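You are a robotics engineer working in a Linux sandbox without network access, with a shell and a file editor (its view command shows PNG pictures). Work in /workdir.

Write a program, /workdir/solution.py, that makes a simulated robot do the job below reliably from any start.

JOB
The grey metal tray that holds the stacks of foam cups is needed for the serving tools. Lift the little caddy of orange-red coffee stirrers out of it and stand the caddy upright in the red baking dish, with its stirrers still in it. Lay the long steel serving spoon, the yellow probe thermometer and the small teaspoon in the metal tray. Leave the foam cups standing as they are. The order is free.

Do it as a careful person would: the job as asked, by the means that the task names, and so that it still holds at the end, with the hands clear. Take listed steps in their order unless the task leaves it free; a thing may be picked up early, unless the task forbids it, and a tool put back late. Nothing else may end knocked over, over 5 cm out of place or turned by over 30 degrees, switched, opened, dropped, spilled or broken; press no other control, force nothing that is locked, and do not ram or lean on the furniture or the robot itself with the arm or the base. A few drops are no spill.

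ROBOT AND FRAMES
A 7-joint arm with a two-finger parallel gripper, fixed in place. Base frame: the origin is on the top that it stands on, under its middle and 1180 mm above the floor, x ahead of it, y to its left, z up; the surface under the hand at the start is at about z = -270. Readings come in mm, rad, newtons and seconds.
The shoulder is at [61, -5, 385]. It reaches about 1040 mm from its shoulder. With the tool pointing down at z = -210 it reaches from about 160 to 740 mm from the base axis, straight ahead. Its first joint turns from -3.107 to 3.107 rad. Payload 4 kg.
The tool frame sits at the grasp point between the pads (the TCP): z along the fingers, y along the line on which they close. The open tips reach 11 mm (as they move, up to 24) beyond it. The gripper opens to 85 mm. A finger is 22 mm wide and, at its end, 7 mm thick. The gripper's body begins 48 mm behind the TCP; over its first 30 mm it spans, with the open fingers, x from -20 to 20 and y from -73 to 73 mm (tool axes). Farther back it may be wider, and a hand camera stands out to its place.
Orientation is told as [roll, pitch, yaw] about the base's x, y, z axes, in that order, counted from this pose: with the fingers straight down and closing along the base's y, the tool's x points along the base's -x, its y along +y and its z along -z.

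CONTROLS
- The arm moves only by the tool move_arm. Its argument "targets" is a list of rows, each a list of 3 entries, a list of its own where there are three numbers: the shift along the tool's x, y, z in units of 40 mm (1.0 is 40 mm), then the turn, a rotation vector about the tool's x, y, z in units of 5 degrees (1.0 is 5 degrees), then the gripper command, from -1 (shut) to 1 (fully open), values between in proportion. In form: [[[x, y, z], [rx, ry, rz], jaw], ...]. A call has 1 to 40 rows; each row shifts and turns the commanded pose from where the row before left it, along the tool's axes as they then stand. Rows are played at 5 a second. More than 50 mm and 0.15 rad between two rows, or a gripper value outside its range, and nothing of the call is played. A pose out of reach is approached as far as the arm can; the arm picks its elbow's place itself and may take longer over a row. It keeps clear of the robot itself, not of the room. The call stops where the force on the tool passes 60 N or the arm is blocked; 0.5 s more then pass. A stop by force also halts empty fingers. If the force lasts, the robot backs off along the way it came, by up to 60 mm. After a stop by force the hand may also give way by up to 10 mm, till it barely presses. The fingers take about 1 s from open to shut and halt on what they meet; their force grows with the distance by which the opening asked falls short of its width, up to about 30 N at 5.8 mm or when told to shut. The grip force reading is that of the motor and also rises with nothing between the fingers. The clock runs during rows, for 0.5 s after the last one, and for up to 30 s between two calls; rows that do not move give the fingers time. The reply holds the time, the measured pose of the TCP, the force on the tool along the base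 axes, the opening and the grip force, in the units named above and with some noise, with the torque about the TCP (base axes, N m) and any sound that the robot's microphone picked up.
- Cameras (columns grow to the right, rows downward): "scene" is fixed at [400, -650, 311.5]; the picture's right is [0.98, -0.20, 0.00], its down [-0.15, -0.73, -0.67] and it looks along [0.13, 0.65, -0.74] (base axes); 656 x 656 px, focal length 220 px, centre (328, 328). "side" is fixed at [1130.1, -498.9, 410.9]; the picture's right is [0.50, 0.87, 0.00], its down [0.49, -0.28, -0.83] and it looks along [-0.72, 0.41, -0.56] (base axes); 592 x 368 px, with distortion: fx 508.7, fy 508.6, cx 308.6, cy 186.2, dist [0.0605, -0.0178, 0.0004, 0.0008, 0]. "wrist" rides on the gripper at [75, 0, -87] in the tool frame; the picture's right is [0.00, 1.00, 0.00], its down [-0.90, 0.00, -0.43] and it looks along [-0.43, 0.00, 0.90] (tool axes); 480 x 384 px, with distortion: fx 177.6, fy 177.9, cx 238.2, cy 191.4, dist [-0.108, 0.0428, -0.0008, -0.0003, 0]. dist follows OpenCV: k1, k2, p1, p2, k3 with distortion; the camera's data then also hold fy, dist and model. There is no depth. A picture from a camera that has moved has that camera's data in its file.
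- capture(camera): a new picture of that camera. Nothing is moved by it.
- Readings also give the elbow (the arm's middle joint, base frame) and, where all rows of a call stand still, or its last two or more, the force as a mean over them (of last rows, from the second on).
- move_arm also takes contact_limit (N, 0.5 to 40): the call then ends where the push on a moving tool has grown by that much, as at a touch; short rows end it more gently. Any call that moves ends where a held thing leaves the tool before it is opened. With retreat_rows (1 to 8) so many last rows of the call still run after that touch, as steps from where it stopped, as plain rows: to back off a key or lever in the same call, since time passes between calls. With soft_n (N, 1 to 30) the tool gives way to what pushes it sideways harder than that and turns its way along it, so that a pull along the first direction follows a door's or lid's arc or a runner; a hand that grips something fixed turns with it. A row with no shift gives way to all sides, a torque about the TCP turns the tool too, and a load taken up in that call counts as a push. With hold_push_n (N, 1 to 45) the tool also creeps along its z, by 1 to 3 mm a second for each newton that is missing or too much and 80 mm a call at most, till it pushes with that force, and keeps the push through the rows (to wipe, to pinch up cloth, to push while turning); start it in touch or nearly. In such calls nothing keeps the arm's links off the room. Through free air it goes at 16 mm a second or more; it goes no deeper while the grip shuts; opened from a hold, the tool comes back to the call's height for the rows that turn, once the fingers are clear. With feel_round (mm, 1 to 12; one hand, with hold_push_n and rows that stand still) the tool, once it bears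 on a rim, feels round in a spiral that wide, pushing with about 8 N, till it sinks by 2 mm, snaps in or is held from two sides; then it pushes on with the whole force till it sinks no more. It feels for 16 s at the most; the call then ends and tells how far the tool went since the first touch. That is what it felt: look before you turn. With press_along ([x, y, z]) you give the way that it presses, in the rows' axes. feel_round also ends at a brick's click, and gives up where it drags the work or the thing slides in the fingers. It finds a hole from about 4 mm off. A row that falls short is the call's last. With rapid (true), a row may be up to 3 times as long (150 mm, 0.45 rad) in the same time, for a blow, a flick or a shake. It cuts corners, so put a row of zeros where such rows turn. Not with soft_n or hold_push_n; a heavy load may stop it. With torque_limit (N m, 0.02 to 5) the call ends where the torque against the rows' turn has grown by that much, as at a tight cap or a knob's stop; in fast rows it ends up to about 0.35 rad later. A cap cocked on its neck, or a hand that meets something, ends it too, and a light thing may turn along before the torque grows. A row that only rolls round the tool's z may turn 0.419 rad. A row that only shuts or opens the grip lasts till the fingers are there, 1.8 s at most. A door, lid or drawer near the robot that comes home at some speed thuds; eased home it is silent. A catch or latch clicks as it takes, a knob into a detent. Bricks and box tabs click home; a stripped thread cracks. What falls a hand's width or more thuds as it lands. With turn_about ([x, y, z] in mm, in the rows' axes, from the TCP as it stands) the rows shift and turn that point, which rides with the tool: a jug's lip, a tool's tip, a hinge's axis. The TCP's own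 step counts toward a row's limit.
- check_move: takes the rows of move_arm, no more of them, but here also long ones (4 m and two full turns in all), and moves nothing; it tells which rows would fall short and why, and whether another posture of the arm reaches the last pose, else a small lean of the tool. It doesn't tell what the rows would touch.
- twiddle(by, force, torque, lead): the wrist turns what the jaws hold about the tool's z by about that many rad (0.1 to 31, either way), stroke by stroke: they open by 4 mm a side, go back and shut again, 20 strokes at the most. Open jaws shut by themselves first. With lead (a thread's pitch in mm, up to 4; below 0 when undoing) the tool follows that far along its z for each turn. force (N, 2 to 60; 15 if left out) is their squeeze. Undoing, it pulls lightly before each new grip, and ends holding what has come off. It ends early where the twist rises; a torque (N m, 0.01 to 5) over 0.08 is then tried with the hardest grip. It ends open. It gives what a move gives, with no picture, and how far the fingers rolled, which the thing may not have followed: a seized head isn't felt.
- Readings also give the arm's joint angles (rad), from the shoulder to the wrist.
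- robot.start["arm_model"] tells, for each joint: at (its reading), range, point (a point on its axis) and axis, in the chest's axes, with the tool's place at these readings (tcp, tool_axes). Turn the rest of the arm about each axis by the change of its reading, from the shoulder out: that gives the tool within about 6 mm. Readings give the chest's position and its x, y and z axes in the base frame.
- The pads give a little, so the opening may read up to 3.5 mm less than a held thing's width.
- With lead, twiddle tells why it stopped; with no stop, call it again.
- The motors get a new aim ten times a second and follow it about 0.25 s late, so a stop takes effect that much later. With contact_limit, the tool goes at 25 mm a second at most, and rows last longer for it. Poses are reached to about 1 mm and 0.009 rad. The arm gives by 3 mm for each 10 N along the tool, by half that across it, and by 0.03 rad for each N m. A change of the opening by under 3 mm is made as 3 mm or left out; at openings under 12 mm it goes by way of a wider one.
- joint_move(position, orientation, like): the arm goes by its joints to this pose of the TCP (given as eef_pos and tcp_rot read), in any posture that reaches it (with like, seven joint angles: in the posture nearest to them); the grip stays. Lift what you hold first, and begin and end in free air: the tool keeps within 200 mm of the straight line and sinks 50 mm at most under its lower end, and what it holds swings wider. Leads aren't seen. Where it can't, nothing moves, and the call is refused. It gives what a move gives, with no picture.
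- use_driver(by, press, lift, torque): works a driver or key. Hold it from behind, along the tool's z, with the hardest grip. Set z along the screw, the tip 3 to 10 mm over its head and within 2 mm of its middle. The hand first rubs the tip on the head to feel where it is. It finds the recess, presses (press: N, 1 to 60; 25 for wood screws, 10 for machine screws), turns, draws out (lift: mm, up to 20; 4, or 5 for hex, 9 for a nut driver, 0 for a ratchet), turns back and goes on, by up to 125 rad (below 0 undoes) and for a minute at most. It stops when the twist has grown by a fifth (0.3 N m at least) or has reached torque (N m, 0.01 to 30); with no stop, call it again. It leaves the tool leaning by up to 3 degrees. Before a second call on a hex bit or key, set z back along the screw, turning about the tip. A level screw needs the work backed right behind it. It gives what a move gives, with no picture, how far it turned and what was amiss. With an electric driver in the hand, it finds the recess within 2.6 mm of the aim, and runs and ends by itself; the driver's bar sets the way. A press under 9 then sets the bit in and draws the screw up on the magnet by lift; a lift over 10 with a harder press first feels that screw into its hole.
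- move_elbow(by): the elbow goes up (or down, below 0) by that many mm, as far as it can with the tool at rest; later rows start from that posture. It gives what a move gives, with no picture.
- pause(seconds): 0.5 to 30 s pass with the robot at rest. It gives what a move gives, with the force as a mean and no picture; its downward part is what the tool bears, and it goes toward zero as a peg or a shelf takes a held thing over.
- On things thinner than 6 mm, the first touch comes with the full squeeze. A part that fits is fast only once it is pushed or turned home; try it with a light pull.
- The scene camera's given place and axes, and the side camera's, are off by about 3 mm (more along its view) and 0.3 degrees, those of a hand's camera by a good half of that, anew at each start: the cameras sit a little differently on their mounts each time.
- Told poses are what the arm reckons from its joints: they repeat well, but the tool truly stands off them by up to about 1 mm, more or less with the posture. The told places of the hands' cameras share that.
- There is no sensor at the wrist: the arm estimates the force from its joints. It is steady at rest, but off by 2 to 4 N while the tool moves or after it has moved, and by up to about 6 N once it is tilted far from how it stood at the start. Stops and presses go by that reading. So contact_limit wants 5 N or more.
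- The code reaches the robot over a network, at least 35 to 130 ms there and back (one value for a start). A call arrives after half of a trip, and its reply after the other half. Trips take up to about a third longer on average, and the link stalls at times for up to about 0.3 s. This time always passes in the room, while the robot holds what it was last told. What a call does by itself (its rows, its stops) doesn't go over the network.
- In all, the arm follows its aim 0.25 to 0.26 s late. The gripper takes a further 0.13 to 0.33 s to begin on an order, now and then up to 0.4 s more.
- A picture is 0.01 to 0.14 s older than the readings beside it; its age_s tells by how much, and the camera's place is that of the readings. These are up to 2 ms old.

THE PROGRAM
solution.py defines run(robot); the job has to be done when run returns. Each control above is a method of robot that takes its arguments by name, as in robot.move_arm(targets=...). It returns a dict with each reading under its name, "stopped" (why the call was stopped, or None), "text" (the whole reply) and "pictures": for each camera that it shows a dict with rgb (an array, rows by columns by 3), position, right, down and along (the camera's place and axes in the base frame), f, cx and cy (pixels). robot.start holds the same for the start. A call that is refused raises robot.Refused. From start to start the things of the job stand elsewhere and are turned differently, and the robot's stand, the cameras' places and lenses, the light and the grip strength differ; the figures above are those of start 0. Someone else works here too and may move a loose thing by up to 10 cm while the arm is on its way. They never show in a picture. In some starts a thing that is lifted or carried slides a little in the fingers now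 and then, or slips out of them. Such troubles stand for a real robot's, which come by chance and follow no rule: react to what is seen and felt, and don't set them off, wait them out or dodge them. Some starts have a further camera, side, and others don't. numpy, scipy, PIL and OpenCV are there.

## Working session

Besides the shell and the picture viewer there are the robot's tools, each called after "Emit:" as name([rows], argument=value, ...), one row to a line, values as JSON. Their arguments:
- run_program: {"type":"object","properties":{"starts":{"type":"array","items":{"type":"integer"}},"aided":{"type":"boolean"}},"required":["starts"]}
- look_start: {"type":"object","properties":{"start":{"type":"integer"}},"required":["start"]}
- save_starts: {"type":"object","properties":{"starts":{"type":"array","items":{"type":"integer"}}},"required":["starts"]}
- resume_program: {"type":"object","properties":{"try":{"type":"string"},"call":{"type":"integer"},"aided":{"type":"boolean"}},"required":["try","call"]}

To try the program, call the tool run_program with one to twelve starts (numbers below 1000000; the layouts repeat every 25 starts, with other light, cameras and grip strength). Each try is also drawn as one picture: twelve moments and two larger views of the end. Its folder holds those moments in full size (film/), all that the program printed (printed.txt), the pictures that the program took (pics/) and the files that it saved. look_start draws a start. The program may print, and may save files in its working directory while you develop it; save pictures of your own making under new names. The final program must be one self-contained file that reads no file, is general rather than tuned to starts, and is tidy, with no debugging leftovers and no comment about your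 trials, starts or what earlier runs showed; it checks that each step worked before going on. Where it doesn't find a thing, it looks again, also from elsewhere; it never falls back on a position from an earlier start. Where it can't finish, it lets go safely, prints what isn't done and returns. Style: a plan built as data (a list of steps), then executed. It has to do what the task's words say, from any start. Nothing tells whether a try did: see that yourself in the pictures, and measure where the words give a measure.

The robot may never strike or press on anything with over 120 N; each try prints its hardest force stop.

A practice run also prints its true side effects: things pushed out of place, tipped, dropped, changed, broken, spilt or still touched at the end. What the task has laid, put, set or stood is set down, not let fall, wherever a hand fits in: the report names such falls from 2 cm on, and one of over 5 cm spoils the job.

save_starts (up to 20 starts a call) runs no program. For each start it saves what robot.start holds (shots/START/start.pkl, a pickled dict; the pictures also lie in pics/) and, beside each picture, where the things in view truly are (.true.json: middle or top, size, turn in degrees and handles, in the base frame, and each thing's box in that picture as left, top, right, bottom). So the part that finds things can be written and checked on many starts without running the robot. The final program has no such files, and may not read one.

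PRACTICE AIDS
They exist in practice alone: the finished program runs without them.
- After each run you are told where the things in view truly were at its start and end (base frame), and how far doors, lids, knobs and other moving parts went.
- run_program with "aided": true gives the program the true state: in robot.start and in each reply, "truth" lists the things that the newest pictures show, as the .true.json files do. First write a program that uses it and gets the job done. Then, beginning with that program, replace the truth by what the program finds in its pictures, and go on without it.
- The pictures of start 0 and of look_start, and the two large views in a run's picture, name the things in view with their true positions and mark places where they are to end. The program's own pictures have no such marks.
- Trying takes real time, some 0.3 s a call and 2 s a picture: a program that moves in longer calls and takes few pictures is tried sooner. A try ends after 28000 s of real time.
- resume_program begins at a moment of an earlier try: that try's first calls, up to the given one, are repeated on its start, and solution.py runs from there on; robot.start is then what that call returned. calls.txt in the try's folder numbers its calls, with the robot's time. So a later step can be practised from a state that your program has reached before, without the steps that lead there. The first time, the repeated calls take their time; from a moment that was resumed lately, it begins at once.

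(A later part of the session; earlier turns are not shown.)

View /tmp/m.png

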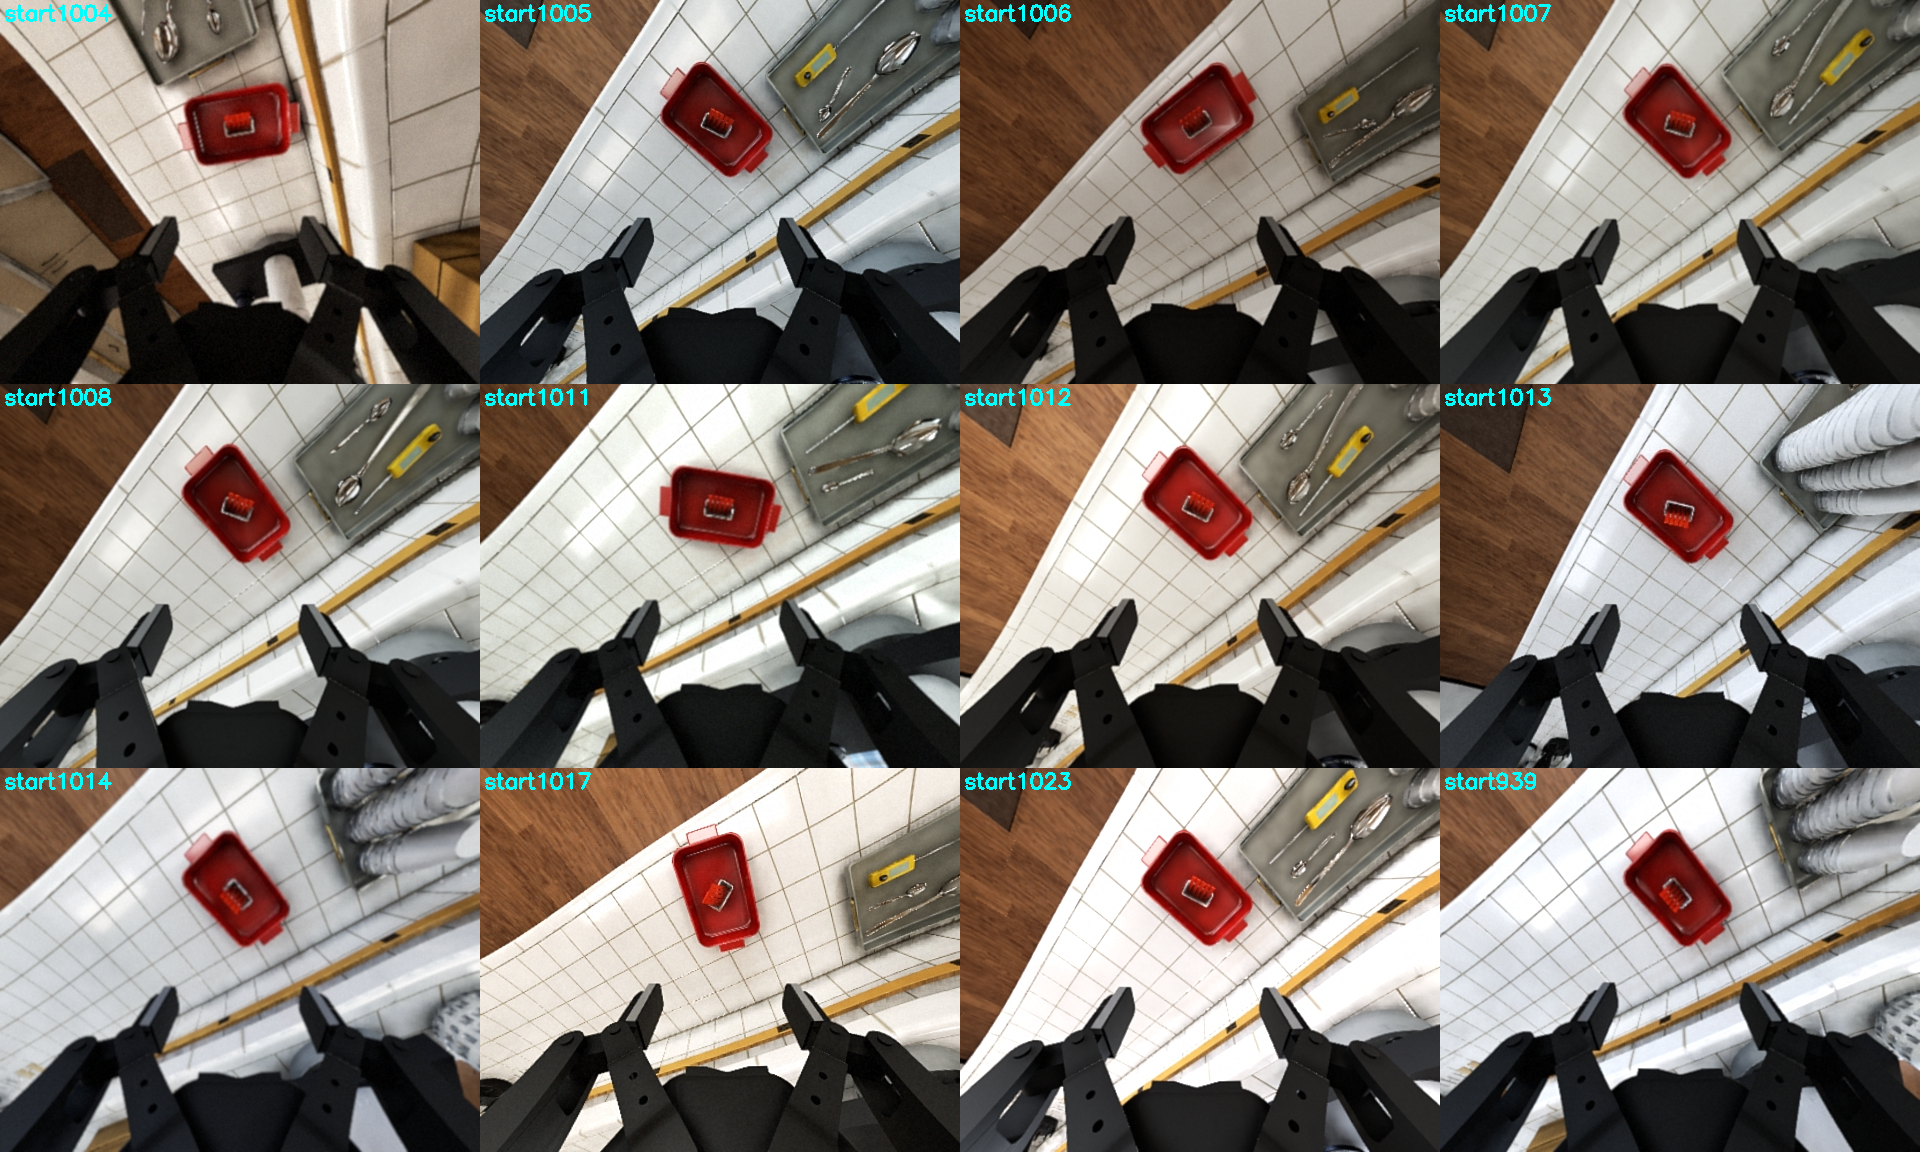

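View /workdir/runs/042_start1013/film.png

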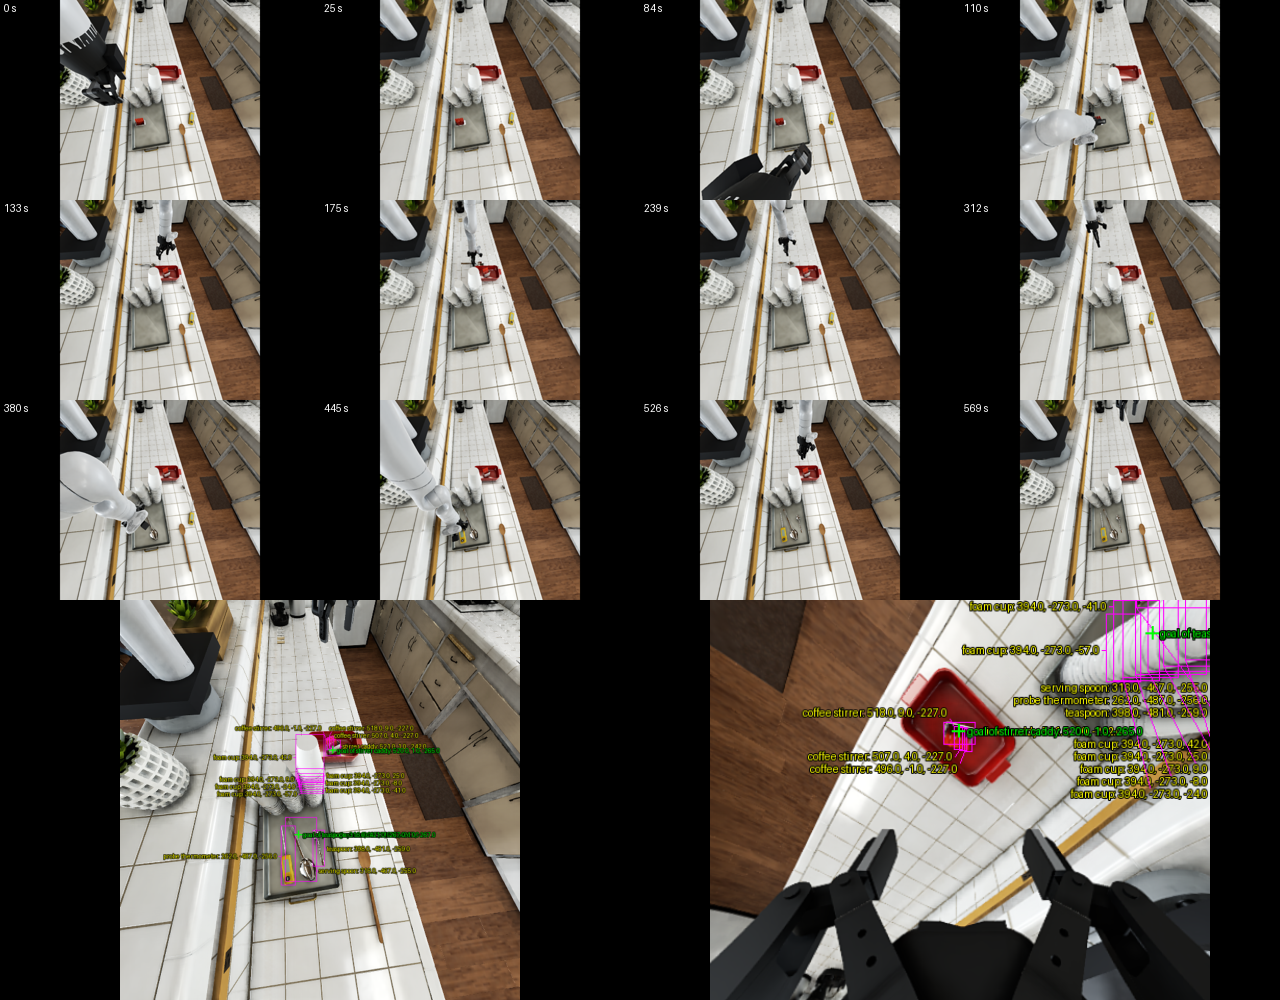

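Emit:
run_program(starts=[1100,1101,1102,1109,1110,1116,1118,1119,1120,1121,1122,1124])

```text
start 1100: the program ran to its end; ended at 331 s after 199 calls; force stops 0; side effects: none; picture: runs/043_start1100/film.png
truly, at the start (base frame, mm): stirrer caddy middle [390.0, -281.0, -243.0], turned 0.0 degrees; dish top [479.0, 154.0, -265.0], turned -141.0 degrees; serving spoon middle [413.0, 428.0, -259.0], turned -4.0 degrees; galvanised cup tray top [322.0, -320.0, -267.0], turned 0.0 degrees; probe thermometer middle [658.0, -164.0, -260.0], turned 81.0 degrees; teaspoon middle [494.0, -154.0, -263.0], turned -87.0 degrees; foam cup middle [323.0, -455.0, -24.0], turned 0.0 degrees; foam cup middle [323.0, -455.0, -40.0], turned 0.0 degrees; foam cup middle [323.0, -455.0, -57.0], turned 0.0 degrees; foam cup middle [408.0, -455.0, -106.0], turned 0.0 degrees; foam cup middle [323.0, -455.0, -73.0], turned 0.0 degrees; foam cup middle [238.0, -465.0, 42.0], turned 0.0 degrees; foam cup middle [408.0, -455.0, -122.0], turned 0.0 degrees; foam cup middle [323.0, -455.0, -90.0], turned 0.0 degrees; foam cup middle [238.0, -465.0, 25.0], turned 0.0 degrees; foam cup middle [238.0, -465.0, 9.0], turned 0.0 degrees
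truly, at the end (base frame, mm): stirrer caddy middle [478.0, 156.0, -242.0], turned 40.0 degrees; dish top [479.0, 154.0, -265.0], turned -141.0 degrees; serving spoon middle [256.0, -265.0, -255.0], turned -78.0 degrees; galvanised cup tray top [322.0, -320.0, -267.0], turned 0.0 degrees; probe thermometer middle [385.0, -274.0, -256.0], turned 90.0 degrees; teaspoon middle [305.0, -214.0, -259.0], turned -90.0 degrees; coffee stirrer middle [474.0, 142.0, -227.0], turned 40.0 degrees; coffee stirrer middle [484.0, 150.0, -227.0], turned 40.0 degrees; coffee stirrer middle [465.0, 135.0, -227.0], turned 40.0 degrees; coffee stirrer middle [493.0, 158.0, -227.0], turned 40.0 degrees; coffee stirrer middle [502.0, 165.0, -227.0], turned 40.0 degrees; baking dish middle [479.0, 154.0, -241.0], turned -141.0 degrees
truly, parts that move: probe thermometer on button slides from 0 (shut) to 4 (open) mm: -0 at the start, -0 to -0 on the way, -0 at the end; tea towel drawer slides from 0 (shut) to 400 (open) mm: 0 at the start, 0 to 0 on the way, 0 at the end; spoon drawer slides from 0 (shut) to 400 (open) mm: 0 at the start, 0 to 0 on the way, 0 at the end
The job is done.

start 1101: the program ran to its end; ended at 413 s after 233 calls; force stops 0; side effects: none; picture: runs/043_start1101/film.png
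truly, at the start (base frame, mm): stirrer caddy middle [803.0, 4.0, 27.0], turned 91.0 degrees; dish top [492.0, 179.0, 5.0], turned -86.0 degrees; serving spoon middle [291.0, -78.0, 11.0], turned -116.0 degrees; galvanised cup tray top [843.0, -64.0, 3.0], turned 91.0 degrees; probe thermometer middle [827.0, 293.0, 10.0], turned 114.0 degrees; teaspoon middle [684.0, 269.0, 7.0], turned -80.0 degrees; baking dish middle [492.0, 179.0, 29.0], turned -86.0 degrees; coffee stirrer middle [811.0, 28.0, 42.0], turned 91.0 degrees; coffee stirrer middle [811.0, 16.0, 42.0], turned 91.0 degrees; coffee stirrer middle [812.0, 4.0, 42.0], turned 91.0 degrees; coffee stirrer middle [812.0, -8.0, 42.0], turned 91.0 degrees; coffee stirrer middle [812.0, -20.0, 42.0], turned 91.0 degrees
truly, at the end (base frame, mm): stirrer caddy middle [495.0, 176.0, 28.0], turned 94.0 degrees; dish top [492.0, 179.0, 5.0], turned -86.0 degrees; serving spoon middle [794.0, 4.0, 15.0], turned -10.0 degrees; galvanised cup tray top [843.0, -64.0, 3.0], turned 91.0 degrees; probe thermometer middle [795.0, -94.0, 14.0], turned 1.0 degrees; teaspoon middle [743.0, -39.0, 11.0], turned -175.0 degrees; coffee stirrer middle [503.0, 189.0, 43.0], turned 94.0 degrees; coffee stirrer middle [504.0, 177.0, 43.0], turned 94.0 degrees; coffee stirrer middle [502.0, 200.0, 43.0], turned 94.0 degrees; coffee stirrer middle [504.0, 165.0, 43.0], turned 94.0 degrees; coffee stirrer middle [505.0, 153.0, 43.0], turned 94.0 degrees; baking dish middle [492.0, 179.0, 29.0], turned -86.0 degrees
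truly, parts that move: probe thermometer on button slides from 0 (shut) to 4 (open) mm: -0 at the start, -0 to -0 on the way, -0 at the end; tea towel drawer slides from 0 (shut) to 400 (open) mm: 0 at the start, 0 to 0 on the way, 0 at the end; spoon drawer slides from 0 (shut) to 400 (open) mm: 0 at the start, 0 to 0 on the way, 0 at the end
serving spoon: the serving spoon seems to have slid in the fingers
serving spoon: the serving spoon seems to have slid in the fingers
The job is done.

start 1102: the program ran to its end; ended at 331 s after 207 calls; force stops 0; side effects: none; picture: runs/043_start1102/film.png
truly, at the start (base frame, mm): stirrer caddy middle [375.0, -262.0, -243.0], turned 2.0 degrees; dish top [450.0, 30.0, -265.0], turned 0.0 degrees; serving spoon middle [493.0, 261.0, -259.0], turned 46.0 degrees; galvanised cup tray top [308.0, -303.0, -267.0], turned 2.0 degrees; probe thermometer middle [593.0, -331.0, -260.0], turned 178.0 degrees; teaspoon middle [543.0, -147.0, -263.0], turned 125.0 degrees; baking dish middle [450.0, 30.0, -241.0], turned 0.0 degrees
truly, at the end (base frame, mm): stirrer caddy middle [449.0, 31.0, -242.0], turned 16.0 degrees; dish top [450.0, 30.0, -265.0], turned 0.0 degrees; serving spoon middle [308.0, -249.0, -255.0], turned -70.0 degrees; galvanised cup tray top [308.0, -303.0, -267.0], turned 2.0 degrees; probe thermometer middle [372.0, -230.0, -256.0], turned 104.0 degrees; teaspoon middle [261.0, -271.0, -259.0], turned 104.0 degrees; coffee stirrer middle [440.0, 20.0, -227.0], turned 16.0 degrees; coffee stirrer middle [428.0, 16.0, -227.0], turned 16.0 degrees; coffee stirrer middle [451.0, 23.0, -227.0], turned 16.0 degrees; coffee stirrer middle [463.0, 26.0, -227.0], turned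 16.0 degrees; coffee stirrer middle [474.0, 30.0, -227.0], turned 16.0 degrees; baking dish middle [450.0, 30.0, -241.0], turned 0.0 degrees; probe thermometer on button middle [350.0, -142.0, -238.0], slid to -0.0 (shut 0.0, open 4.0)
truly, parts that move: probe thermometer on button slides from 0 (shut) to 4 (open) mm: -0 at the start, -0 to -0 on the way, -0 at the end; tea towel drawer slides from 0 (shut) to 400 (open) mm: 0 at the start, 0 to 0 on the way, 0 at the end; serving spoon drawer slides from 0 (shut) to 400 (open) mm: 0 at the start, 0 to 0 on the way, 0 at the end; spoon drawer slides from 0 (shut) to 400 (open) mm: 0 at the start, 0 to 0 on the way, 0 at the end
probe thermometer: the probe thermometer does not show where it was
The job is done.

start 1109: the program ran to its end; ended at 447 s after 275 calls; force stops 0; side effects: none; picture: runs/043_start1109/film.png
truly, at the start (base frame, mm): stirrer caddy middle [390.0, -281.0, -243.0], turned 0.0 degrees; dish top [450.0, 30.0, -265.0], turned 0.0 degrees; serving spoon middle [536.0, 289.0, -259.0], turned 152.0 degrees; galvanised cup tray top [322.0, -320.0, -267.0], turned 0.0 degrees; probe thermometer middle [610.0, -290.0, -260.0], turned 90.0 degrees; teaspoon middle [669.0, -217.0, -263.0], turned -83.0 degrees; foam cup middle [238.0, -465.0, 42.0], turned 0.0 degrees; foam cup middle [238.0, -465.0, 25.0], turned 0.0 degrees; foam cup middle [238.0, -465.0, 9.0], turned 0.0 degrees; foam cup middle [238.0, -465.0, -8.0], turned 0.0 degrees; foam cup middle [238.0, -465.0, -24.0], turned 0.0 degrees; foam cup middle [323.0, -455.0, -24.0], turned 0.0 degrees; foam cup middle [238.0, -465.0, -41.0], turned 0.0 degrees; foam cup middle [323.0, -455.0, -40.0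], turned 0.0 degrees; foam cup middle [238.0, -465.0, -57.0], turned 0.0 degrees; foam cup middle [323.0, -455.0, -57.0], turned 0.0 degrees
truly, at the end (base frame, mm): stirrer caddy middle [451.0, 32.0, -242.0], turned 16.0 degrees; dish top [450.0, 30.0, -265.0], turned 0.0 degrees; serving spoon middle [330.0, -279.0, -255.0], turned 107.0 degrees; galvanised cup tray top [322.0, -320.0, -267.0], turned 0.0 degrees; probe thermometer middle [395.0, -275.0, -256.0], turned 96.0 degrees; teaspoon middle [266.0, -297.0, -259.0], turned -84.0 degrees; coffee stirrer middle [442.0, 20.0, -227.0], turned 16.0 degrees; coffee stirrer middle [431.0, 17.0, -227.0], turned 16.0 degrees; coffee stirrer middle [454.0, 23.0, -227.0], turned 16.0 degrees; coffee stirrer middle [465.0, 27.0, -227.0], turned 16.0 degrees; coffee stirrer middle [477.0, 30.0, -227.0], turned 16.0 degrees; baking dish middle [450.0, 30.0, -241.0], turned 0.0 degrees
truly, parts that move: probe thermometer on button slides from 0 (shut) to 4 (open) mm: -0 at the start, -0 to -0 on the way, -0 at the end; tea towel drawer slides from 0 (shut) to 400 (open) mm: 0 at the start, 0 to 0 on the way, 0 at the end; spoon drawer slides from 0 (shut) to 400 (open) mm: 0 at the start, 0 to 0 on the way, 0 at the end
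probe thermometer: the held thing left the tool; the commanded pose is now the measured one
teaspoon: stopped in row 8: the held thing left the tool; the commanded pose is now the measured one
The job is done.

start 1110: the program ran to its end; ended at 368 s after 211 calls; force stops 0; side effects: none; picture: runs/043_start1110/film.png
truly, at the start (base frame, mm): stirrer caddy middle [560.0, 616.0, 27.0], turned 135.0 degrees; dish top [307.0, 256.0, 5.0], turned 104.0 degrees; serving spoon middle [-26.0, 334.0, 11.0], turned 23.0 degrees; galvanised cup tray top [635.0, 595.0, 3.0], turned 135.0 degrees; probe thermometer middle [422.0, 826.0, 10.0], turned -5.0 degrees; teaspoon middle [201.0, 635.0, 7.0], turned 159.0 degrees; baking dish middle [307.0, 256.0, 29.0], turned 104.0 degrees; coffee stirrer middle [583.0, 605.0, 42.0], turned 135.0 degrees; coffee stirrer middle [574.0, 614.0, 42.0], turned 135.0 degrees; coffee stirrer middle [566.0, 622.0, 42.0], turned 135.0 degrees; dotted succulent pot middle [799.0, 333.0, 370.0], turned 148.0 degrees; coffee stirrer middle [557.0, 631.0, 42.0], turned 135.0 degrees; coffee stirrer middle [549.0, 639.0, 42.0], turned 135.0 degrees; galvanised cup tray middle [635.0, 595.0, 25.0], turned 135.0 degrees; foam cup middle [730.0, 692.0, 246.0], turned 135.0 degrees
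truly, at the end (base frame, mm): stirrer caddy middle [307.0, 256.0, 28.0], turned 103.0 degrees; dish top [307.0, 256.0, 5.0], turned 104.0 degrees; serving spoon middle [596.0, 567.0, 15.0], turned -117.0 degrees; galvanised cup tray top [635.0, 595.0, 3.0], turned 135.0 degrees; probe thermometer middle [660.0, 527.0, 14.0], turned 51.0 degrees; teaspoon middle [512.0, 573.0, 11.0], turned 45.0 degrees; coffee stirrer middle [318.0, 246.0, 43.0], turned 103.0 degrees; coffee stirrer middle [315.0, 258.0, 43.0], turned 103.0 degrees; coffee stirrer middle [321.0, 234.0, 43.0], turned 103.0 degrees; coffee stirrer middle [312.0, 269.0, 43.0], turned 103.0 degrees; coffee stirrer middle [310.0, 281.0, 43.0], turned 103.0 degrees; baking dish middle [307.0, 256.0, 29.0], turned 104.0 degrees
truly, parts that move: tea towel drawer slides from 0 (shut) to 400 (open) mm: 0 at the start, 0 to 0 on the way, 0 at the end; serving spoon drawer slides from 0 (shut) to 400 (open) mm: 0 at the start, 0 to 0 on the way, 0 at the end; probe thermometer on button slides from 0 (shut) to 4 (open) mm: -0 at the start, -0 to -0 on the way, -0 at the end; spoon drawer slides from 0 (shut) to 400 (open) mm: 0 at the start, 0 to 0 on the way, 0 at the end
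The job is done.

start 1116: the program ran to its end; ended at 318 s after 195 calls; force stops 0; side effects: none; picture: runs/043_start1116/film.png
truly, at the start (base frame, mm): stirrer caddy middle [546.0, 6.0, -243.0], turned 45.0 degrees; dish top [368.0, 269.0, -265.0], turned 45.0 degrees; serving spoon middle [261.0, 433.0, -259.0], turned 71.0 degrees; galvanised cup tray top [525.0, -69.0, -267.0], turned 45.0 degrees; probe thermometer middle [741.0, 146.0, -260.0], turned -102.0 degrees; teaspoon middle [544.0, 175.0, -263.0], turned -41.0 degrees; foam cup middle [568.0, -231.0, 42.0], turned 45.0 degrees; foam cup middle [568.0, -231.0, 25.0], turned 45.0 degrees; foam cup middle [568.0, -231.0, 9.0], turned 45.0 degrees; foam cup middle [568.0, -231.0, -8.0], turned 45.0 degrees; foam cup middle [568.0, -231.0, -24.0], turned 45.0 degrees; foam cup middle [568.0, -231.0, -41.0], turned 45.0 degrees; foam cup middle [568.0, -231.0, -57.0], turned 45.0 degrees; foam cup middle [621.0, -164.0, -24.0], turned 45.0 degrees; foam cup middle [568.0, -231.0, -73.0], turned 45.0 degrees; foam cup middle [621.0, -164.0, -40.0], turned 45.0 degrees
truly, at the end (base frame, mm): stirrer caddy middle [367.0, 269.0, -242.0], turned 61.0 degrees; dish top [368.0, 269.0, -265.0], turned 45.0 degrees; serving spoon middle [438.0, -80.0, -255.0], turned -33.0 degrees; galvanised cup tray top [525.0, -69.0, -267.0], turned 45.0 degrees; probe thermometer middle [535.0, 4.0, -256.0], turned 135.0 degrees; teaspoon middle [437.0, -11.0, -259.0], turned -45.0 degrees; coffee stirrer middle [369.0, 254.0, -227.0], turned 61.0 degrees; coffee stirrer middle [375.0, 264.0, -227.0], turned 61.0 degrees; coffee stirrer middle [363.0, 243.0, -227.0], turned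 61.0 degrees; coffee stirrer middle [381.0, 275.0, -227.0], turned 61.0 degrees; coffee stirrer middle [387.0, 285.0, -227.0], turned 61.0 degrees; baking dish middle [368.0, 269.0, -241.0], turned 45.0 degrees
truly, parts that move: probe thermometer on button slides from 0 (shut) to 4 (open) mm: -0 at the start, -0 to -0 on the way, -0 at the end; tea towel drawer slides from 0 (shut) to 400 (open) mm: 0 at the start, 0 to 0 on the way, 0 at the end; spoon drawer slides from 0 (shut) to 400 (open) mm: 0 at the start, 0 to 0 on the way, 0 at the end
The job is done.

start 1118: the program ran to its end; ended at 389 s after 222 calls; force stops 0; side effects: none; picture: runs/043_start1118/film.png
truly, at the start (base frame, mm): stirrer caddy middle [390.0, -281.0, -243.0], turned 0.0 degrees; dish top [602.0, 50.0, -265.0], turned -175.0 degrees; serving spoon middle [414.0, 347.0, -259.0], turned -92.0 degrees; galvanised cup tray top [322.0, -320.0, -267.0], turned 0.0 degrees; probe thermometer middle [637.0, -320.0, -260.0], turned -49.0 degrees; teaspoon middle [613.0, -148.0, -263.0], turned -179.0 degrees; foam cup middle [238.0, -465.0, 42.0], turned 0.0 degrees; foam cup middle [238.0, -465.0, 25.0], turned 0.0 degrees; foam cup middle [238.0, -465.0, 9.0], turned 0.0 degrees; foam cup middle [238.0, -465.0, -8.0], turned 0.0 degrees; foam cup middle [323.0, -455.0, -24.0], turned 0.0 degrees; foam cup middle [238.0, -465.0, -24.0], turned 0.0 degrees; foam cup middle [323.0, -455.0, -40.0], turned 0.0 degrees; foam cup middle [238.0, -465.0, -41.0], turned 0.0 degrees; foam cup middle [323.0, -455.0, -57.0], turned 0.0 degrees; foam cup middle [238.0, -465.0, -57.0], turned 0.0 degrees
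truly, at the end (base frame, mm): stirrer caddy middle [603.0, 50.0, -242.0], turned 20.0 degrees; dish top [602.0, 50.0, -265.0], turned -175.0 degrees; serving spoon middle [255.0, -269.0, -255.0], turned -78.0 degrees; galvanised cup tray top [322.0, -320.0, -267.0], turned 0.0 degrees; probe thermometer middle [383.0, -270.0, -256.0], turned -90.0 degrees; teaspoon middle [296.0, -221.0, -259.0], turned 90.0 degrees; coffee stirrer middle [595.0, 38.0, -227.0], turned 20.0 degrees; coffee stirrer middle [583.0, 34.0, -227.0], turned 20.0 degrees; coffee stirrer middle [606.0, 42.0, -227.0], turned 20.0 degrees; coffee stirrer middle [617.0, 46.0, -227.0], turned 20.0 degrees; coffee stirrer middle [628.0, 50.0, -227.0], turned 20.0 degrees; baking dish middle [602.0, 50.0, -241.0], turned -175.0 degrees
truly, parts that move: tea towel drawer slides from 0 (shut) to 400 (open) mm: 0 at the start, 0 to 0 on the way, 0 at the end; probe thermometer on button slides from 0 (shut) to 4 (open) mm: -0 at the start, -0 to -0 on the way, -0 at the end; serving spoon drawer slides from 0 (shut) to 400 (open) mm: 0 at the start, 0 to 0 on the way, 0 at the end; spoon drawer slides from 0 (shut) to 400 (open) mm: 0 at the start, 0 to 0 on the way, 0 at the end
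The job is done.

start 1119: the program ran to its end; ended at 372 s after 226 calls; force stops 0; side effects: none; picture: runs/043_start1119/film.png
truly, at the start (base frame, mm): stirrer caddy middle [243.0, -297.0, -243.0], turned 174.0 degrees; dish top [384.0, 110.0, -265.0], turned -175.0 degrees; serving spoon middle [358.0, 393.0, -259.0], turned 67.0 degrees; galvanised cup tray top [315.0, -266.0, -267.0], turned 174.0 degrees; probe thermometer middle [583.0, -225.0, -260.0], turned 81.0 degrees; teaspoon middle [650.0, -255.0, -263.0], turned -91.0 degrees; foam cup middle [414.0, -131.0, 42.0], turned 174.0 degrees; foam cup middle [414.0, -131.0, 25.0], turned 174.0 degrees; foam cup middle [414.0, -131.0, 9.0], turned 174.0 degrees; foam cup middle [329.0, -132.0, -24.0], turned 174.0 degrees; foam cup middle [414.0, -131.0, -8.0], turned 174.0 degrees; foam cup middle [329.0, -132.0, -40.0], turned 174.0 degrees; foam cup middle [414.0, -131.0, -24.0], turned 174.0 degrees; foam cup middle [329.0, -132.0, -57.0], turned 174.0 degrees; foam cup middle [414.0, -131.0, -41.0], turned 174.0 degrees; dotted succulent pot middle [20.0, -251.0, 100.0], turned 13.0 degrees
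truly, at the end (base frame, mm): stirrer caddy middle [382.0, 112.0, -242.0], turned -130.0 degrees; dish top [384.0, 110.0, -265.0], turned -175.0 degrees; serving spoon middle [305.0, -311.0, -255.0], turned -78.0 degrees; galvanised cup tray top [315.0, -266.0, -267.0], turned 174.0 degrees; probe thermometer middle [377.0, -330.0, -256.0], turned 96.0 degrees; teaspoon middle [255.0, -346.0, -259.0], turned -96.0 degrees; foam cup middle [414.0, -131.0, 42.0], turned 174.0 degrees; foam cup middle [414.0, -131.0, 25.0], turned 174.0 degrees; foam cup middle [414.0, -131.0, 9.0], turned 174.0 degrees; foam cup middle [414.0, -131.0, -8.0], turned 174.0 degrees; foam cup middle [329.0, -132.0, -24.0], turned 174.0 degrees; foam cup middle [414.0, -131.0, -24.0], turned 174.0 degrees; foam cup middle [329.0, -132.0, -40.0], turned 174.0 degrees; foam cup middle [414.0, -131.0, -41.0], turned 174.0 degrees; foam cup middle [329.0, -132.0, -57.0], turned 174.0 degrees; foam cup middle [414.0, -131.0, -57.0], turned 174.0 degrees
truly, parts that move: probe thermometer on button slides from 0 (shut) to 4 (open) mm: -0 at the start, -0 to -0 on the way, -0 at the end; tea towel drawer slides from 0 (shut) to 400 (open) mm: 0 at the start, 0 to 0 on the way, 0 at the end; spoon drawer slides from 0 (shut) to 400 (open) mm: 0 at the start, 0 to 0 on the way, 0 at the end
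The job is done.

start 1120: the program ran to its end; ended at 324 s after 195 calls; force stops 0; side effects: none; picture: runs/043_start1120/film.png
truly, at the start (base frame, mm): stirrer caddy middle [619.0, -65.0, -243.0], turned 58.0 degrees; dish top [388.0, 312.0, -265.0], turned -143.0 degrees; serving spoon middle [296.0, 554.0, -259.0], turned 5.0 degrees; galvanised cup tray top [617.0, -143.0, -267.0], turned 58.0 degrees; probe thermometer middle [750.0, 186.0, -260.0], turned 161.0 degrees; teaspoon middle [604.0, 291.0, -263.0], turned 46.0 degrees; probe thermometer on button middle [665.0, 216.0, -242.0], slid to -0.0 (shut 0.0, open 4.0); coffee stirrer middle [639.0, -49.0, -228.0], turned 58.0 degrees; coffee stirrer middle [633.0, -59.0, -228.0], turned 58.0 degrees; coffee stirrer middle [627.0, -69.0, -228.0], turned 58.0 degrees; foam cup middle [732.0, -213.0, -24.0], turned 58.0 degrees; foam cup middle [777.0, -140.0, -106.0], turned 58.0 degrees; coffee stirrer middle [620.0, -80.0, -228.0], turned 59.0 degrees; foam cup middle [732.0, -213.0, -40.0], turned 58.0 degrees; coffee stirrer middle [614.0, -90.0, -228.0], turned 58.0 degrees; foam cup middle [777.0, -140.0, -122.0], turned 58.0 degrees
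truly, at the end (base frame, mm): stirrer caddy middle [387.0, 313.0, -242.0], turned 67.0 degrees; dish top [388.0, 312.0, -265.0], turned -143.0 degrees; serving spoon middle [537.0, -171.0, -255.0], turned -20.0 degrees; galvanised cup tray top [617.0, -143.0, -267.0], turned 58.0 degrees; probe thermometer middle [610.0, -65.0, -256.0], turned 149.0 degrees; teaspoon middle [516.0, -101.0, -259.0], turned -32.0 degrees; coffee stirrer middle [391.0, 299.0, -227.0], turned 67.0 degrees; coffee stirrer middle [395.0, 310.0, -227.0], turned 67.0 degrees; coffee stirrer middle [386.0, 288.0, -227.0], turned 67.0 degrees; coffee stirrer middle [400.0, 321.0, -227.0], turned 67.0 degrees; coffee stirrer middle [405.0, 332.0, -227.0], turned 67.0 degrees; baking dish middle [388.0, 312.0, -241.0], turned -143.0 degrees
truly, parts that move: probe thermometer on button slides from 0 (shut) to 4 (open) mm: -0 at the start, -0 to -0 on the way, -0 at the end; spoon drawer slides from 0 (shut) to 400 (open) mm: 0 at the start, 0 to 0 on the way, 0 at the end; tea towel drawer slides from 0 (shut) to 400 (open) mm: 0 at the start, 0 to 0 on the way, 0 at the end; serving spoon drawer slides from 0 (shut) to 400 (open) mm: 0 at the start, 0 to 0 on the way, 0 at the end
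The job is done.

start 1121: the program ran to its end; ended at 1205 s after 669 calls; force stops 0; side effects: stirrer cup tipped; stirrer was pushed out of place; stirrer was pushed out of place; stirrer was pushed out of place; stirrer was pushed out of place; stirrer was pushed out of place; picture: runs/043_start1121/film.png
truly, at the start (base frame, mm): stirrer caddy middle [560.0, 616.0, 27.0], turned 135.0 degrees; dish top [123.0, 451.0, 5.0], turned 22.0 degrees; serving spoon middle [309.0, 121.0, 11.0], turned 61.0 degrees; galvanised cup tray top [635.0, 595.0, 3.0], turned 135.0 degrees; probe thermometer middle [237.0, 652.0, 10.0], turned -39.0 degrees; teaspoon middle [458.0, 704.0, 7.0], turned -164.0 degrees; baking dish middle [123.0, 451.0, 29.0], turned 22.0 degrees; probe thermometer on button middle [307.0, 596.0, 28.0], slid to -0.0 (shut 0.0, open 4.0)
truly, at the end (base frame, mm): stirrer caddy middle [365.0, 508.0, 26.0], turned 35.0 degrees; dish top [102.0, 454.0, 5.0], turned 26.0 degrees; serving spoon middle [615.0, 543.0, 15.0], turned 28.0 degrees; galvanised cup tray top [635.0, 595.0, 3.0], turned 135.0 degrees; probe thermometer middle [551.0, 600.0, 14.0], turned -136.0 degrees; teaspoon middle [609.0, 478.0, 11.0], turned -141.0 degrees; baking dish middle [102.0, 454.0, 29.0], turned 26.0 degrees
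truly, parts that move: probe thermometer on button slides from 0 (shut) to 4 (open) mm: -0 at the start, -0 to -0 on the way, -0 at the end; tea towel drawer slides from 0 (shut) to 400 (open) mm: 0 at the start, 0 to 0 on the way, 0 at the end; serving spoon drawer slides from 0 (shut) to 400 (open) mm: 0 at the start, 0 to 0 on the way, 0 at the end
stirrer caddy: there is no sure place for the stirrer caddy in the baking dish
setting the stirrer caddy down here: the held thing left the tool; the commanded pose is now the measured one
stirrer caddy: the stirrer caddy does not show where it was
stirrer caddy: the fingers do not hold the stirrer caddy
stirrer caddy: the stirrer caddy is not in sight
serving spoon: the held thing left the tool; the commanded pose is now the measured one
stirrer caddy: the stirrer caddy is not in sight
Not done: stand the stirrer caddy in the baking dish (the stirrer caddy is not in the baking dish)

start 1122: the program ran to its end; ended at 347 s after 205 calls; force stops 0; side effects: none; picture: runs/043_start1122/film.png
truly, at the start (base frame, mm): stirrer caddy middle [400.0, -333.0, -243.0], turned 14.0 degrees; dish top [292.0, 70.0, -265.0], turned -68.0 degrees; serving spoon middle [598.0, 290.0, -259.0], turned -172.0 degrees; galvanised cup tray top [344.0, -387.0, -267.0], turned 14.0 degrees; probe thermometer middle [601.0, -327.0, -260.0], turned -107.0 degrees; teaspoon middle [664.0, -54.0, -263.0], turned 101.0 degrees; baking dish middle [292.0, 70.0, -241.0], turned -68.0 degrees
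truly, at the end (base frame, mm): stirrer caddy middle [290.0, 67.0, -242.0], turned 112.0 degrees; dish top [292.0, 70.0, -265.0], turned -68.0 degrees; serving spoon middle [334.0, -338.0, -255.0], turned 122.0 degrees; galvanised cup tray top [344.0, -387.0, -267.0], turned 14.0 degrees; probe thermometer middle [262.0, -343.0, -256.0], turned -64.0 degrees; teaspoon middle [405.0, -320.0, -259.0], turned 104.0 degrees; coffee stirrer middle [289.0, 93.0, -227.0], turned 112.0 degrees; coffee stirrer middle [294.0, 82.0, -227.0], turned 112.0 degrees; coffee stirrer middle [298.0, 70.0, -227.0], turned 112.0 degrees; coffee stirrer middle [303.0, 59.0, -227.0], turned 112.0 degrees; coffee stirrer middle [307.0, 48.0, -227.0], turned 112.0 degrees; baking dish middle [292.0, 70.0, -241.0], turned -68.0 degrees
truly, parts that move: probe thermometer on button slides from 0 (shut) to 4 (open) mm: -0 at the start, -0 to -0 on the way, -0 at the end
The job is done.

start 1124: the program ran to its end; ended at 394 s after 241 calls; force stops 0; side effects: none; picture: runs/043_start1124/film.png
truly, at the start (base frame, mm): stirrer caddy middle [253.0, -413.0, -243.0], turned -179.0 degrees; dish top [294.0, 4.0, -265.0], turned 165.0 degrees; serving spoon middle [629.0, 341.0, -259.0], turned -73.0 degrees; galvanised cup tray top [321.0, -374.0, -267.0], turned -179.0 degrees; probe thermometer middle [606.0, -339.0, -260.0], turned 127.0 degrees; teaspoon middle [587.0, -100.0, -263.0], turned 170.0 degrees; foam cup middle [403.0, -228.0, 42.0], turned -179.0 degrees; foam cup middle [403.0, -228.0, 25.0], turned -179.0 degrees; foam cup middle [403.0, -228.0, 9.0], turned -179.0 degrees; foam cup middle [403.0, -228.0, -8.0], turned -179.0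 degrees; foam cup middle [403.0, -228.0, -24.0], turned -179.0 degrees; foam cup middle [403.0, -228.0, -41.0], turned -179.0 degrees; foam cup middle [403.0, -228.0, -57.0], turned -179.0 degrees; foam cup middle [319.0, -239.0, -24.0], turned -179.0 degrees; foam cup middle [403.0, -228.0, -73.0], turned -179.0 degrees; foam cup middle [319.0, -239.0, -40.0], turned -179.0 degrees
truly, at the end (base frame, mm): stirrer caddy middle [294.0, 2.0, -242.0], turned -166.0 degrees; dish top [294.0, 4.0, -265.0], turned 165.0 degrees; serving spoon middle [317.0, -419.0, -255.0], turned -72.0 degrees; galvanised cup tray top [321.0, -374.0, -267.0], turned -179.0 degrees; probe thermometer middle [391.0, -430.0, -256.0], turned 102.0 degrees; teaspoon middle [264.0, -481.0, -259.0], turned 89.0 degrees; foam cup middle [403.0, -228.0, 42.0], turned -179.0 degrees; foam cup middle [403.0, -228.0, 25.0], turned -179.0 degrees; foam cup middle [403.0, -228.0, 9.0], turned -179.0 degrees; foam cup middle [403.0, -228.0, -8.0], turned -179.0 degrees; foam cup middle [319.0, -239.0, -24.0], turned -179.0 degrees; foam cup middle [403.0, -228.0, -24.0], turned -179.0 degrees; coffee stirrer middle [315.0, 16.0, -227.0], turned -166.0 degrees; coffee stirrer middle [303.0, 13.0, -227.0], turned -166.0 degrees; foam cup middle [319.0, -239.0, -40.0], turned -179.0 degrees; coffee stirrer middle [292.0, 10.0, -227.0], turned -166.0 degrees
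truly, parts that move: probe thermometer on button slides from 0 (shut) to 4 (open) mm: -0 at the start, -0 to -0 on the way, -0 at the end; tea towel drawer slides from 0 (shut) to 400 (open) mm: 0 at the start, 0 to 0 on the way, 0 at the end; serving spoon drawer slides from 0 (shut) to 400 (open) mm: 0 at the start, 0 to 0 on the way, 0 at the end; spoon drawer slides from 0 (shut) to 400 (open) mm: 0 at the start, 0 to 0 on the way, 0 at the end
probe thermometer: the probe thermometer does not show where it was
The job is done.
```

Emit:
run_program(starts=[1103,1115])

```text
start 1103: the program ran to its end; ended at 403 s after 234 calls; force stops 0; side effects: none; picture: runs/044_start1103/film.png
truly, at the start (base frame, mm): stirrer caddy middle [390.0, -331.0, -243.0], turned 0.0 degrees; dish top [592.0, 3.0, -265.0], turned -2.0 degrees; serving spoon middle [491.0, 351.0, -259.0], turned 33.0 degrees; galvanised cup tray top [322.0, -370.0, -267.0], turned 0.0 degrees; probe thermometer middle [628.0, -487.0, -260.0], turned 90.0 degrees; teaspoon middle [592.0, -296.0, -263.0], turned 58.0 degrees; foam cup middle [323.0, -505.0, -24.0], turned 0.0 degrees; foam cup middle [323.0, -505.0, -40.0], turned 0.0 degrees; foam cup middle [323.0, -505.0, -57.0], turned 0.0 degrees; foam cup middle [408.0, -505.0, -106.0], turned 0.0 degrees; foam cup middle [323.0, -505.0, -73.0], turned 0.0 degrees; foam cup middle [408.0, -505.0, -122.0], turned 0.0 degrees; foam cup middle [238.0, -515.0, 42.0], turned 0.0 degrees; foam cup middle [323.0, -505.0, -90.0], turned 0.0 degrees; foam cup middle [238.0, -515.0, 25.0], turned 0.0 degrees; foam cup middle [238.0, -515.0, 9.0], turned 0.0 degrees
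truly, at the end (base frame, mm): stirrer caddy middle [593.0, 6.0, -242.0], turned 28.0 degrees; dish top [592.0, 3.0, -265.0], turned -2.0 degrees; serving spoon middle [255.0, -316.0, -255.0], turned -78.0 degrees; galvanised cup tray top [322.0, -370.0, -267.0], turned 0.0 degrees; probe thermometer middle [384.0, -328.0, -256.0], turned 89.0 degrees; teaspoon middle [303.0, -274.0, -259.0], turned -83.0 degrees; coffee stirrer middle [586.0, -7.0, -227.0], turned 28.0 degrees; coffee stirrer middle [596.0, -2.0, -227.0], turned 28.0 degrees; coffee stirrer middle [575.0, -13.0, -227.0], turned 28.0 degrees; coffee stirrer middle [607.0, 4.0, -227.0], turned 28.0 degrees; coffee stirrer middle [618.0, 10.0, -227.0], turned 28.0 degrees; baking dish middle [592.0, 3.0, -241.0], turned -2.0 degrees
truly, parts that move: probe thermometer on button slides from 0 (shut) to 4 (open) mm: -0 at the start, -0 to -0 on the way, -0 at the end
serving spoon: the held thing left the tool; the commanded pose is now the measured one
serving spoon: the serving spoon does not show where it was
The job is done.

start 1115: the program ran to its end; ended at 340 s after 205 calls; force stops 0; side effects: none; picture: runs/044_start1115/film.png
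truly, at the start (base frame, mm): stirrer caddy middle [357.0, -355.0, -243.0], turned 5.0 degrees; dish top [502.0, 0.0, -265.0], turned 2.0 degrees; serving spoon middle [461.0, 256.0, -259.0], turned -100.0 degrees; galvanised cup tray top [294.0, -400.0, -267.0], turned 5.0 degrees; probe thermometer middle [559.0, -306.0, -260.0], turned 91.0 degrees; teaspoon middle [510.0, -240.0, -263.0], turned 90.0 degrees; foam cup middle [307.0, -534.0, -24.0], turned 5.0 degrees; foam cup middle [391.0, -527.0, -106.0], turned 5.0 degrees; foam cup middle [307.0, -534.0, -40.0], turned 5.0 degrees; foam cup middle [391.0, -527.0, -122.0], turned 5.0 degrees; probe thermometer on button middle [557.0, -216.0, -242.0], slid to -0.0 (shut 0.0, open 4.0); foam cup middle [307.0, -534.0, -57.0], turned 5.0 degrees; foam cup middle [391.0, -527.0, -139.0], turned 5.0 degrees; foam cup middle [307.0, -534.0, -73.0], turned 5.0 degrees; coffee stirrer middle [382.0, -362.0, -228.0], turned 5.0 degrees; coffee stirrer middle [370.0, -363.0, -228.0], turned 5.0 degrees
truly, at the end (base frame, mm): stirrer caddy middle [504.0, -1.0, -242.0], turned 17.0 degrees; dish top [502.0, 0.0, -265.0], turned 2.0 degrees; serving spoon middle [295.0, -352.0, -255.0], turned 113.0 degrees; galvanised cup tray top [294.0, -400.0, -267.0], turned 5.0 degrees; probe thermometer middle [357.0, -344.0, -256.0], turned 101.0 degrees; teaspoon middle [240.0, -374.0, -259.0], turned 135.0 degrees; coffee stirrer middle [495.0, -12.0, -227.0], turned 17.0 degrees; coffee stirrer middle [483.0, -16.0, -227.0], turned 17.0 degrees; coffee stirrer middle [506.0, -9.0, -227.0], turned 17.0 degrees; coffee stirrer middle [518.0, -6.0, -227.0], turned 17.0 degrees; coffee stirrer middle [529.0, -2.0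, -227.0], turned 17.0 degrees; baking dish middle [502.0, 0.0, -241.0], turned 2.0 degrees
truly, parts that move: probe thermometer on button slides from 0 (shut) to 4 (open) mm: -0 at the start, -0 to -0 on the way, -0 at the end
The job is done.
```

```bash
cd /workdir; cmp solution.py final_v4.py && echo same; sed -n 28,125p runs/043_start1121/calls.txt | awk '{printf "%s:%s:%s  ", $1,$2,substr($4,1,4)}'; echo; ls runs/043_start1121/pics | grep png | head -48 | tr '\n' ' '
```

```text
same
28:69.2:move  29:69.3:capt  30:73.7:move  31:76.0:move  32:76.2:capt  33:78.3:move  34:81.3:join  35:83.3:join  36:85.1:join  37:86.5:join  38:87.9:join  39:89.2:join  40:90.4:join  41:91.7:join  42:91.8:capt  43:92.0:capt  44:96.4:move  45:97.7:move  46:100.0:move  47:102.4:join  48:104.2:join  49:104.3:capt  50:106.8:join  51:108.6:join  52:108.8:capt  53:109.0:capt  54:113.1:move  55:114.4:move  56:116.4:move  57:118.7:join  58:120.4:join  59:120.6:capt  60:123.2:join  61:125.0:join  62:125.1:capt  63:125.3:capt  64:129.4:move  65:130.8:move  66:132.8:move  67:135.1:join  68:136.8:join  69:137.0:capt  70:139.0:join  71:140.6:join  72:147.4:move  73:149.9:move  74:151.3:move  75:153.2:move  76:155.4:join  77:155.5:capt  78:158.9:join  79:159.2:capt  80:162.3:join  81:164.2:join  82:166.0:join  83:166.1:capt  84:167.8:join  85:169.3:join  86:171.1:join  87:171.2:capt  88:173.4:join  89:173.5:capt  90:186.6:join  91:188.0:join  92:189.2:join  93:190.4:join  94:190.5:capt  95:192.8:join  96:194.4:join  97:196.0:join  98:197.7:join  99:197.9:capt  100:207.0:join  101:208.7:join  102:208.8:capt  103:211.4:join  104:213.2:join  105:213.3:capt  106:215.8:join  107:217.3:join  108:217.4:capt  109:228.4:join  110:230.2:join  111:230.3:capt  112:233.7:join  113:233.8:capt  114:236.1:join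  115:237.5:join  116:237.7:capt  117:240.0:join  118:240.1:capt  119:242.1:join  120:243.9:join  121:244.0:capt  122:245.8:join  123:247.7:join  124:247.8:capt  125:249.9:join  
000_scene.png 000_side.png 000_wrist.png 001_scene.png 003_wrist.png 009_wrist.png 015_wrist.png 018_wrist.png 022_wrist.png 026_wrist.png 029_wrist.png 034_wrist.png 038_wrist.png 040_wrist.png 044_wrist.png 057_wrist.png 058_scene.png 066_wrist.png 069_wrist.png 070_scene.png 077_wrist.png 081_wrist.png 082_scene.png 089_wrist.png 099_wrist.png 102_wrist.png 106_wrist.png 111_wrist.png 113_wrist.png 119_wrist.png 125_wrist.png 129_wrist.png 132_wrist.png 135_wrist.png 139_wrist.png 141_wrist.png 144_wrist.png 146_wrist.png 150_wrist.png 153_wrist.png 156_wrist.png 163_wrist.png 166_wrist.png 171_wrist.png 174_wrist.png 180_wrist.png 182_wrist.png 185_wrist.png 
```

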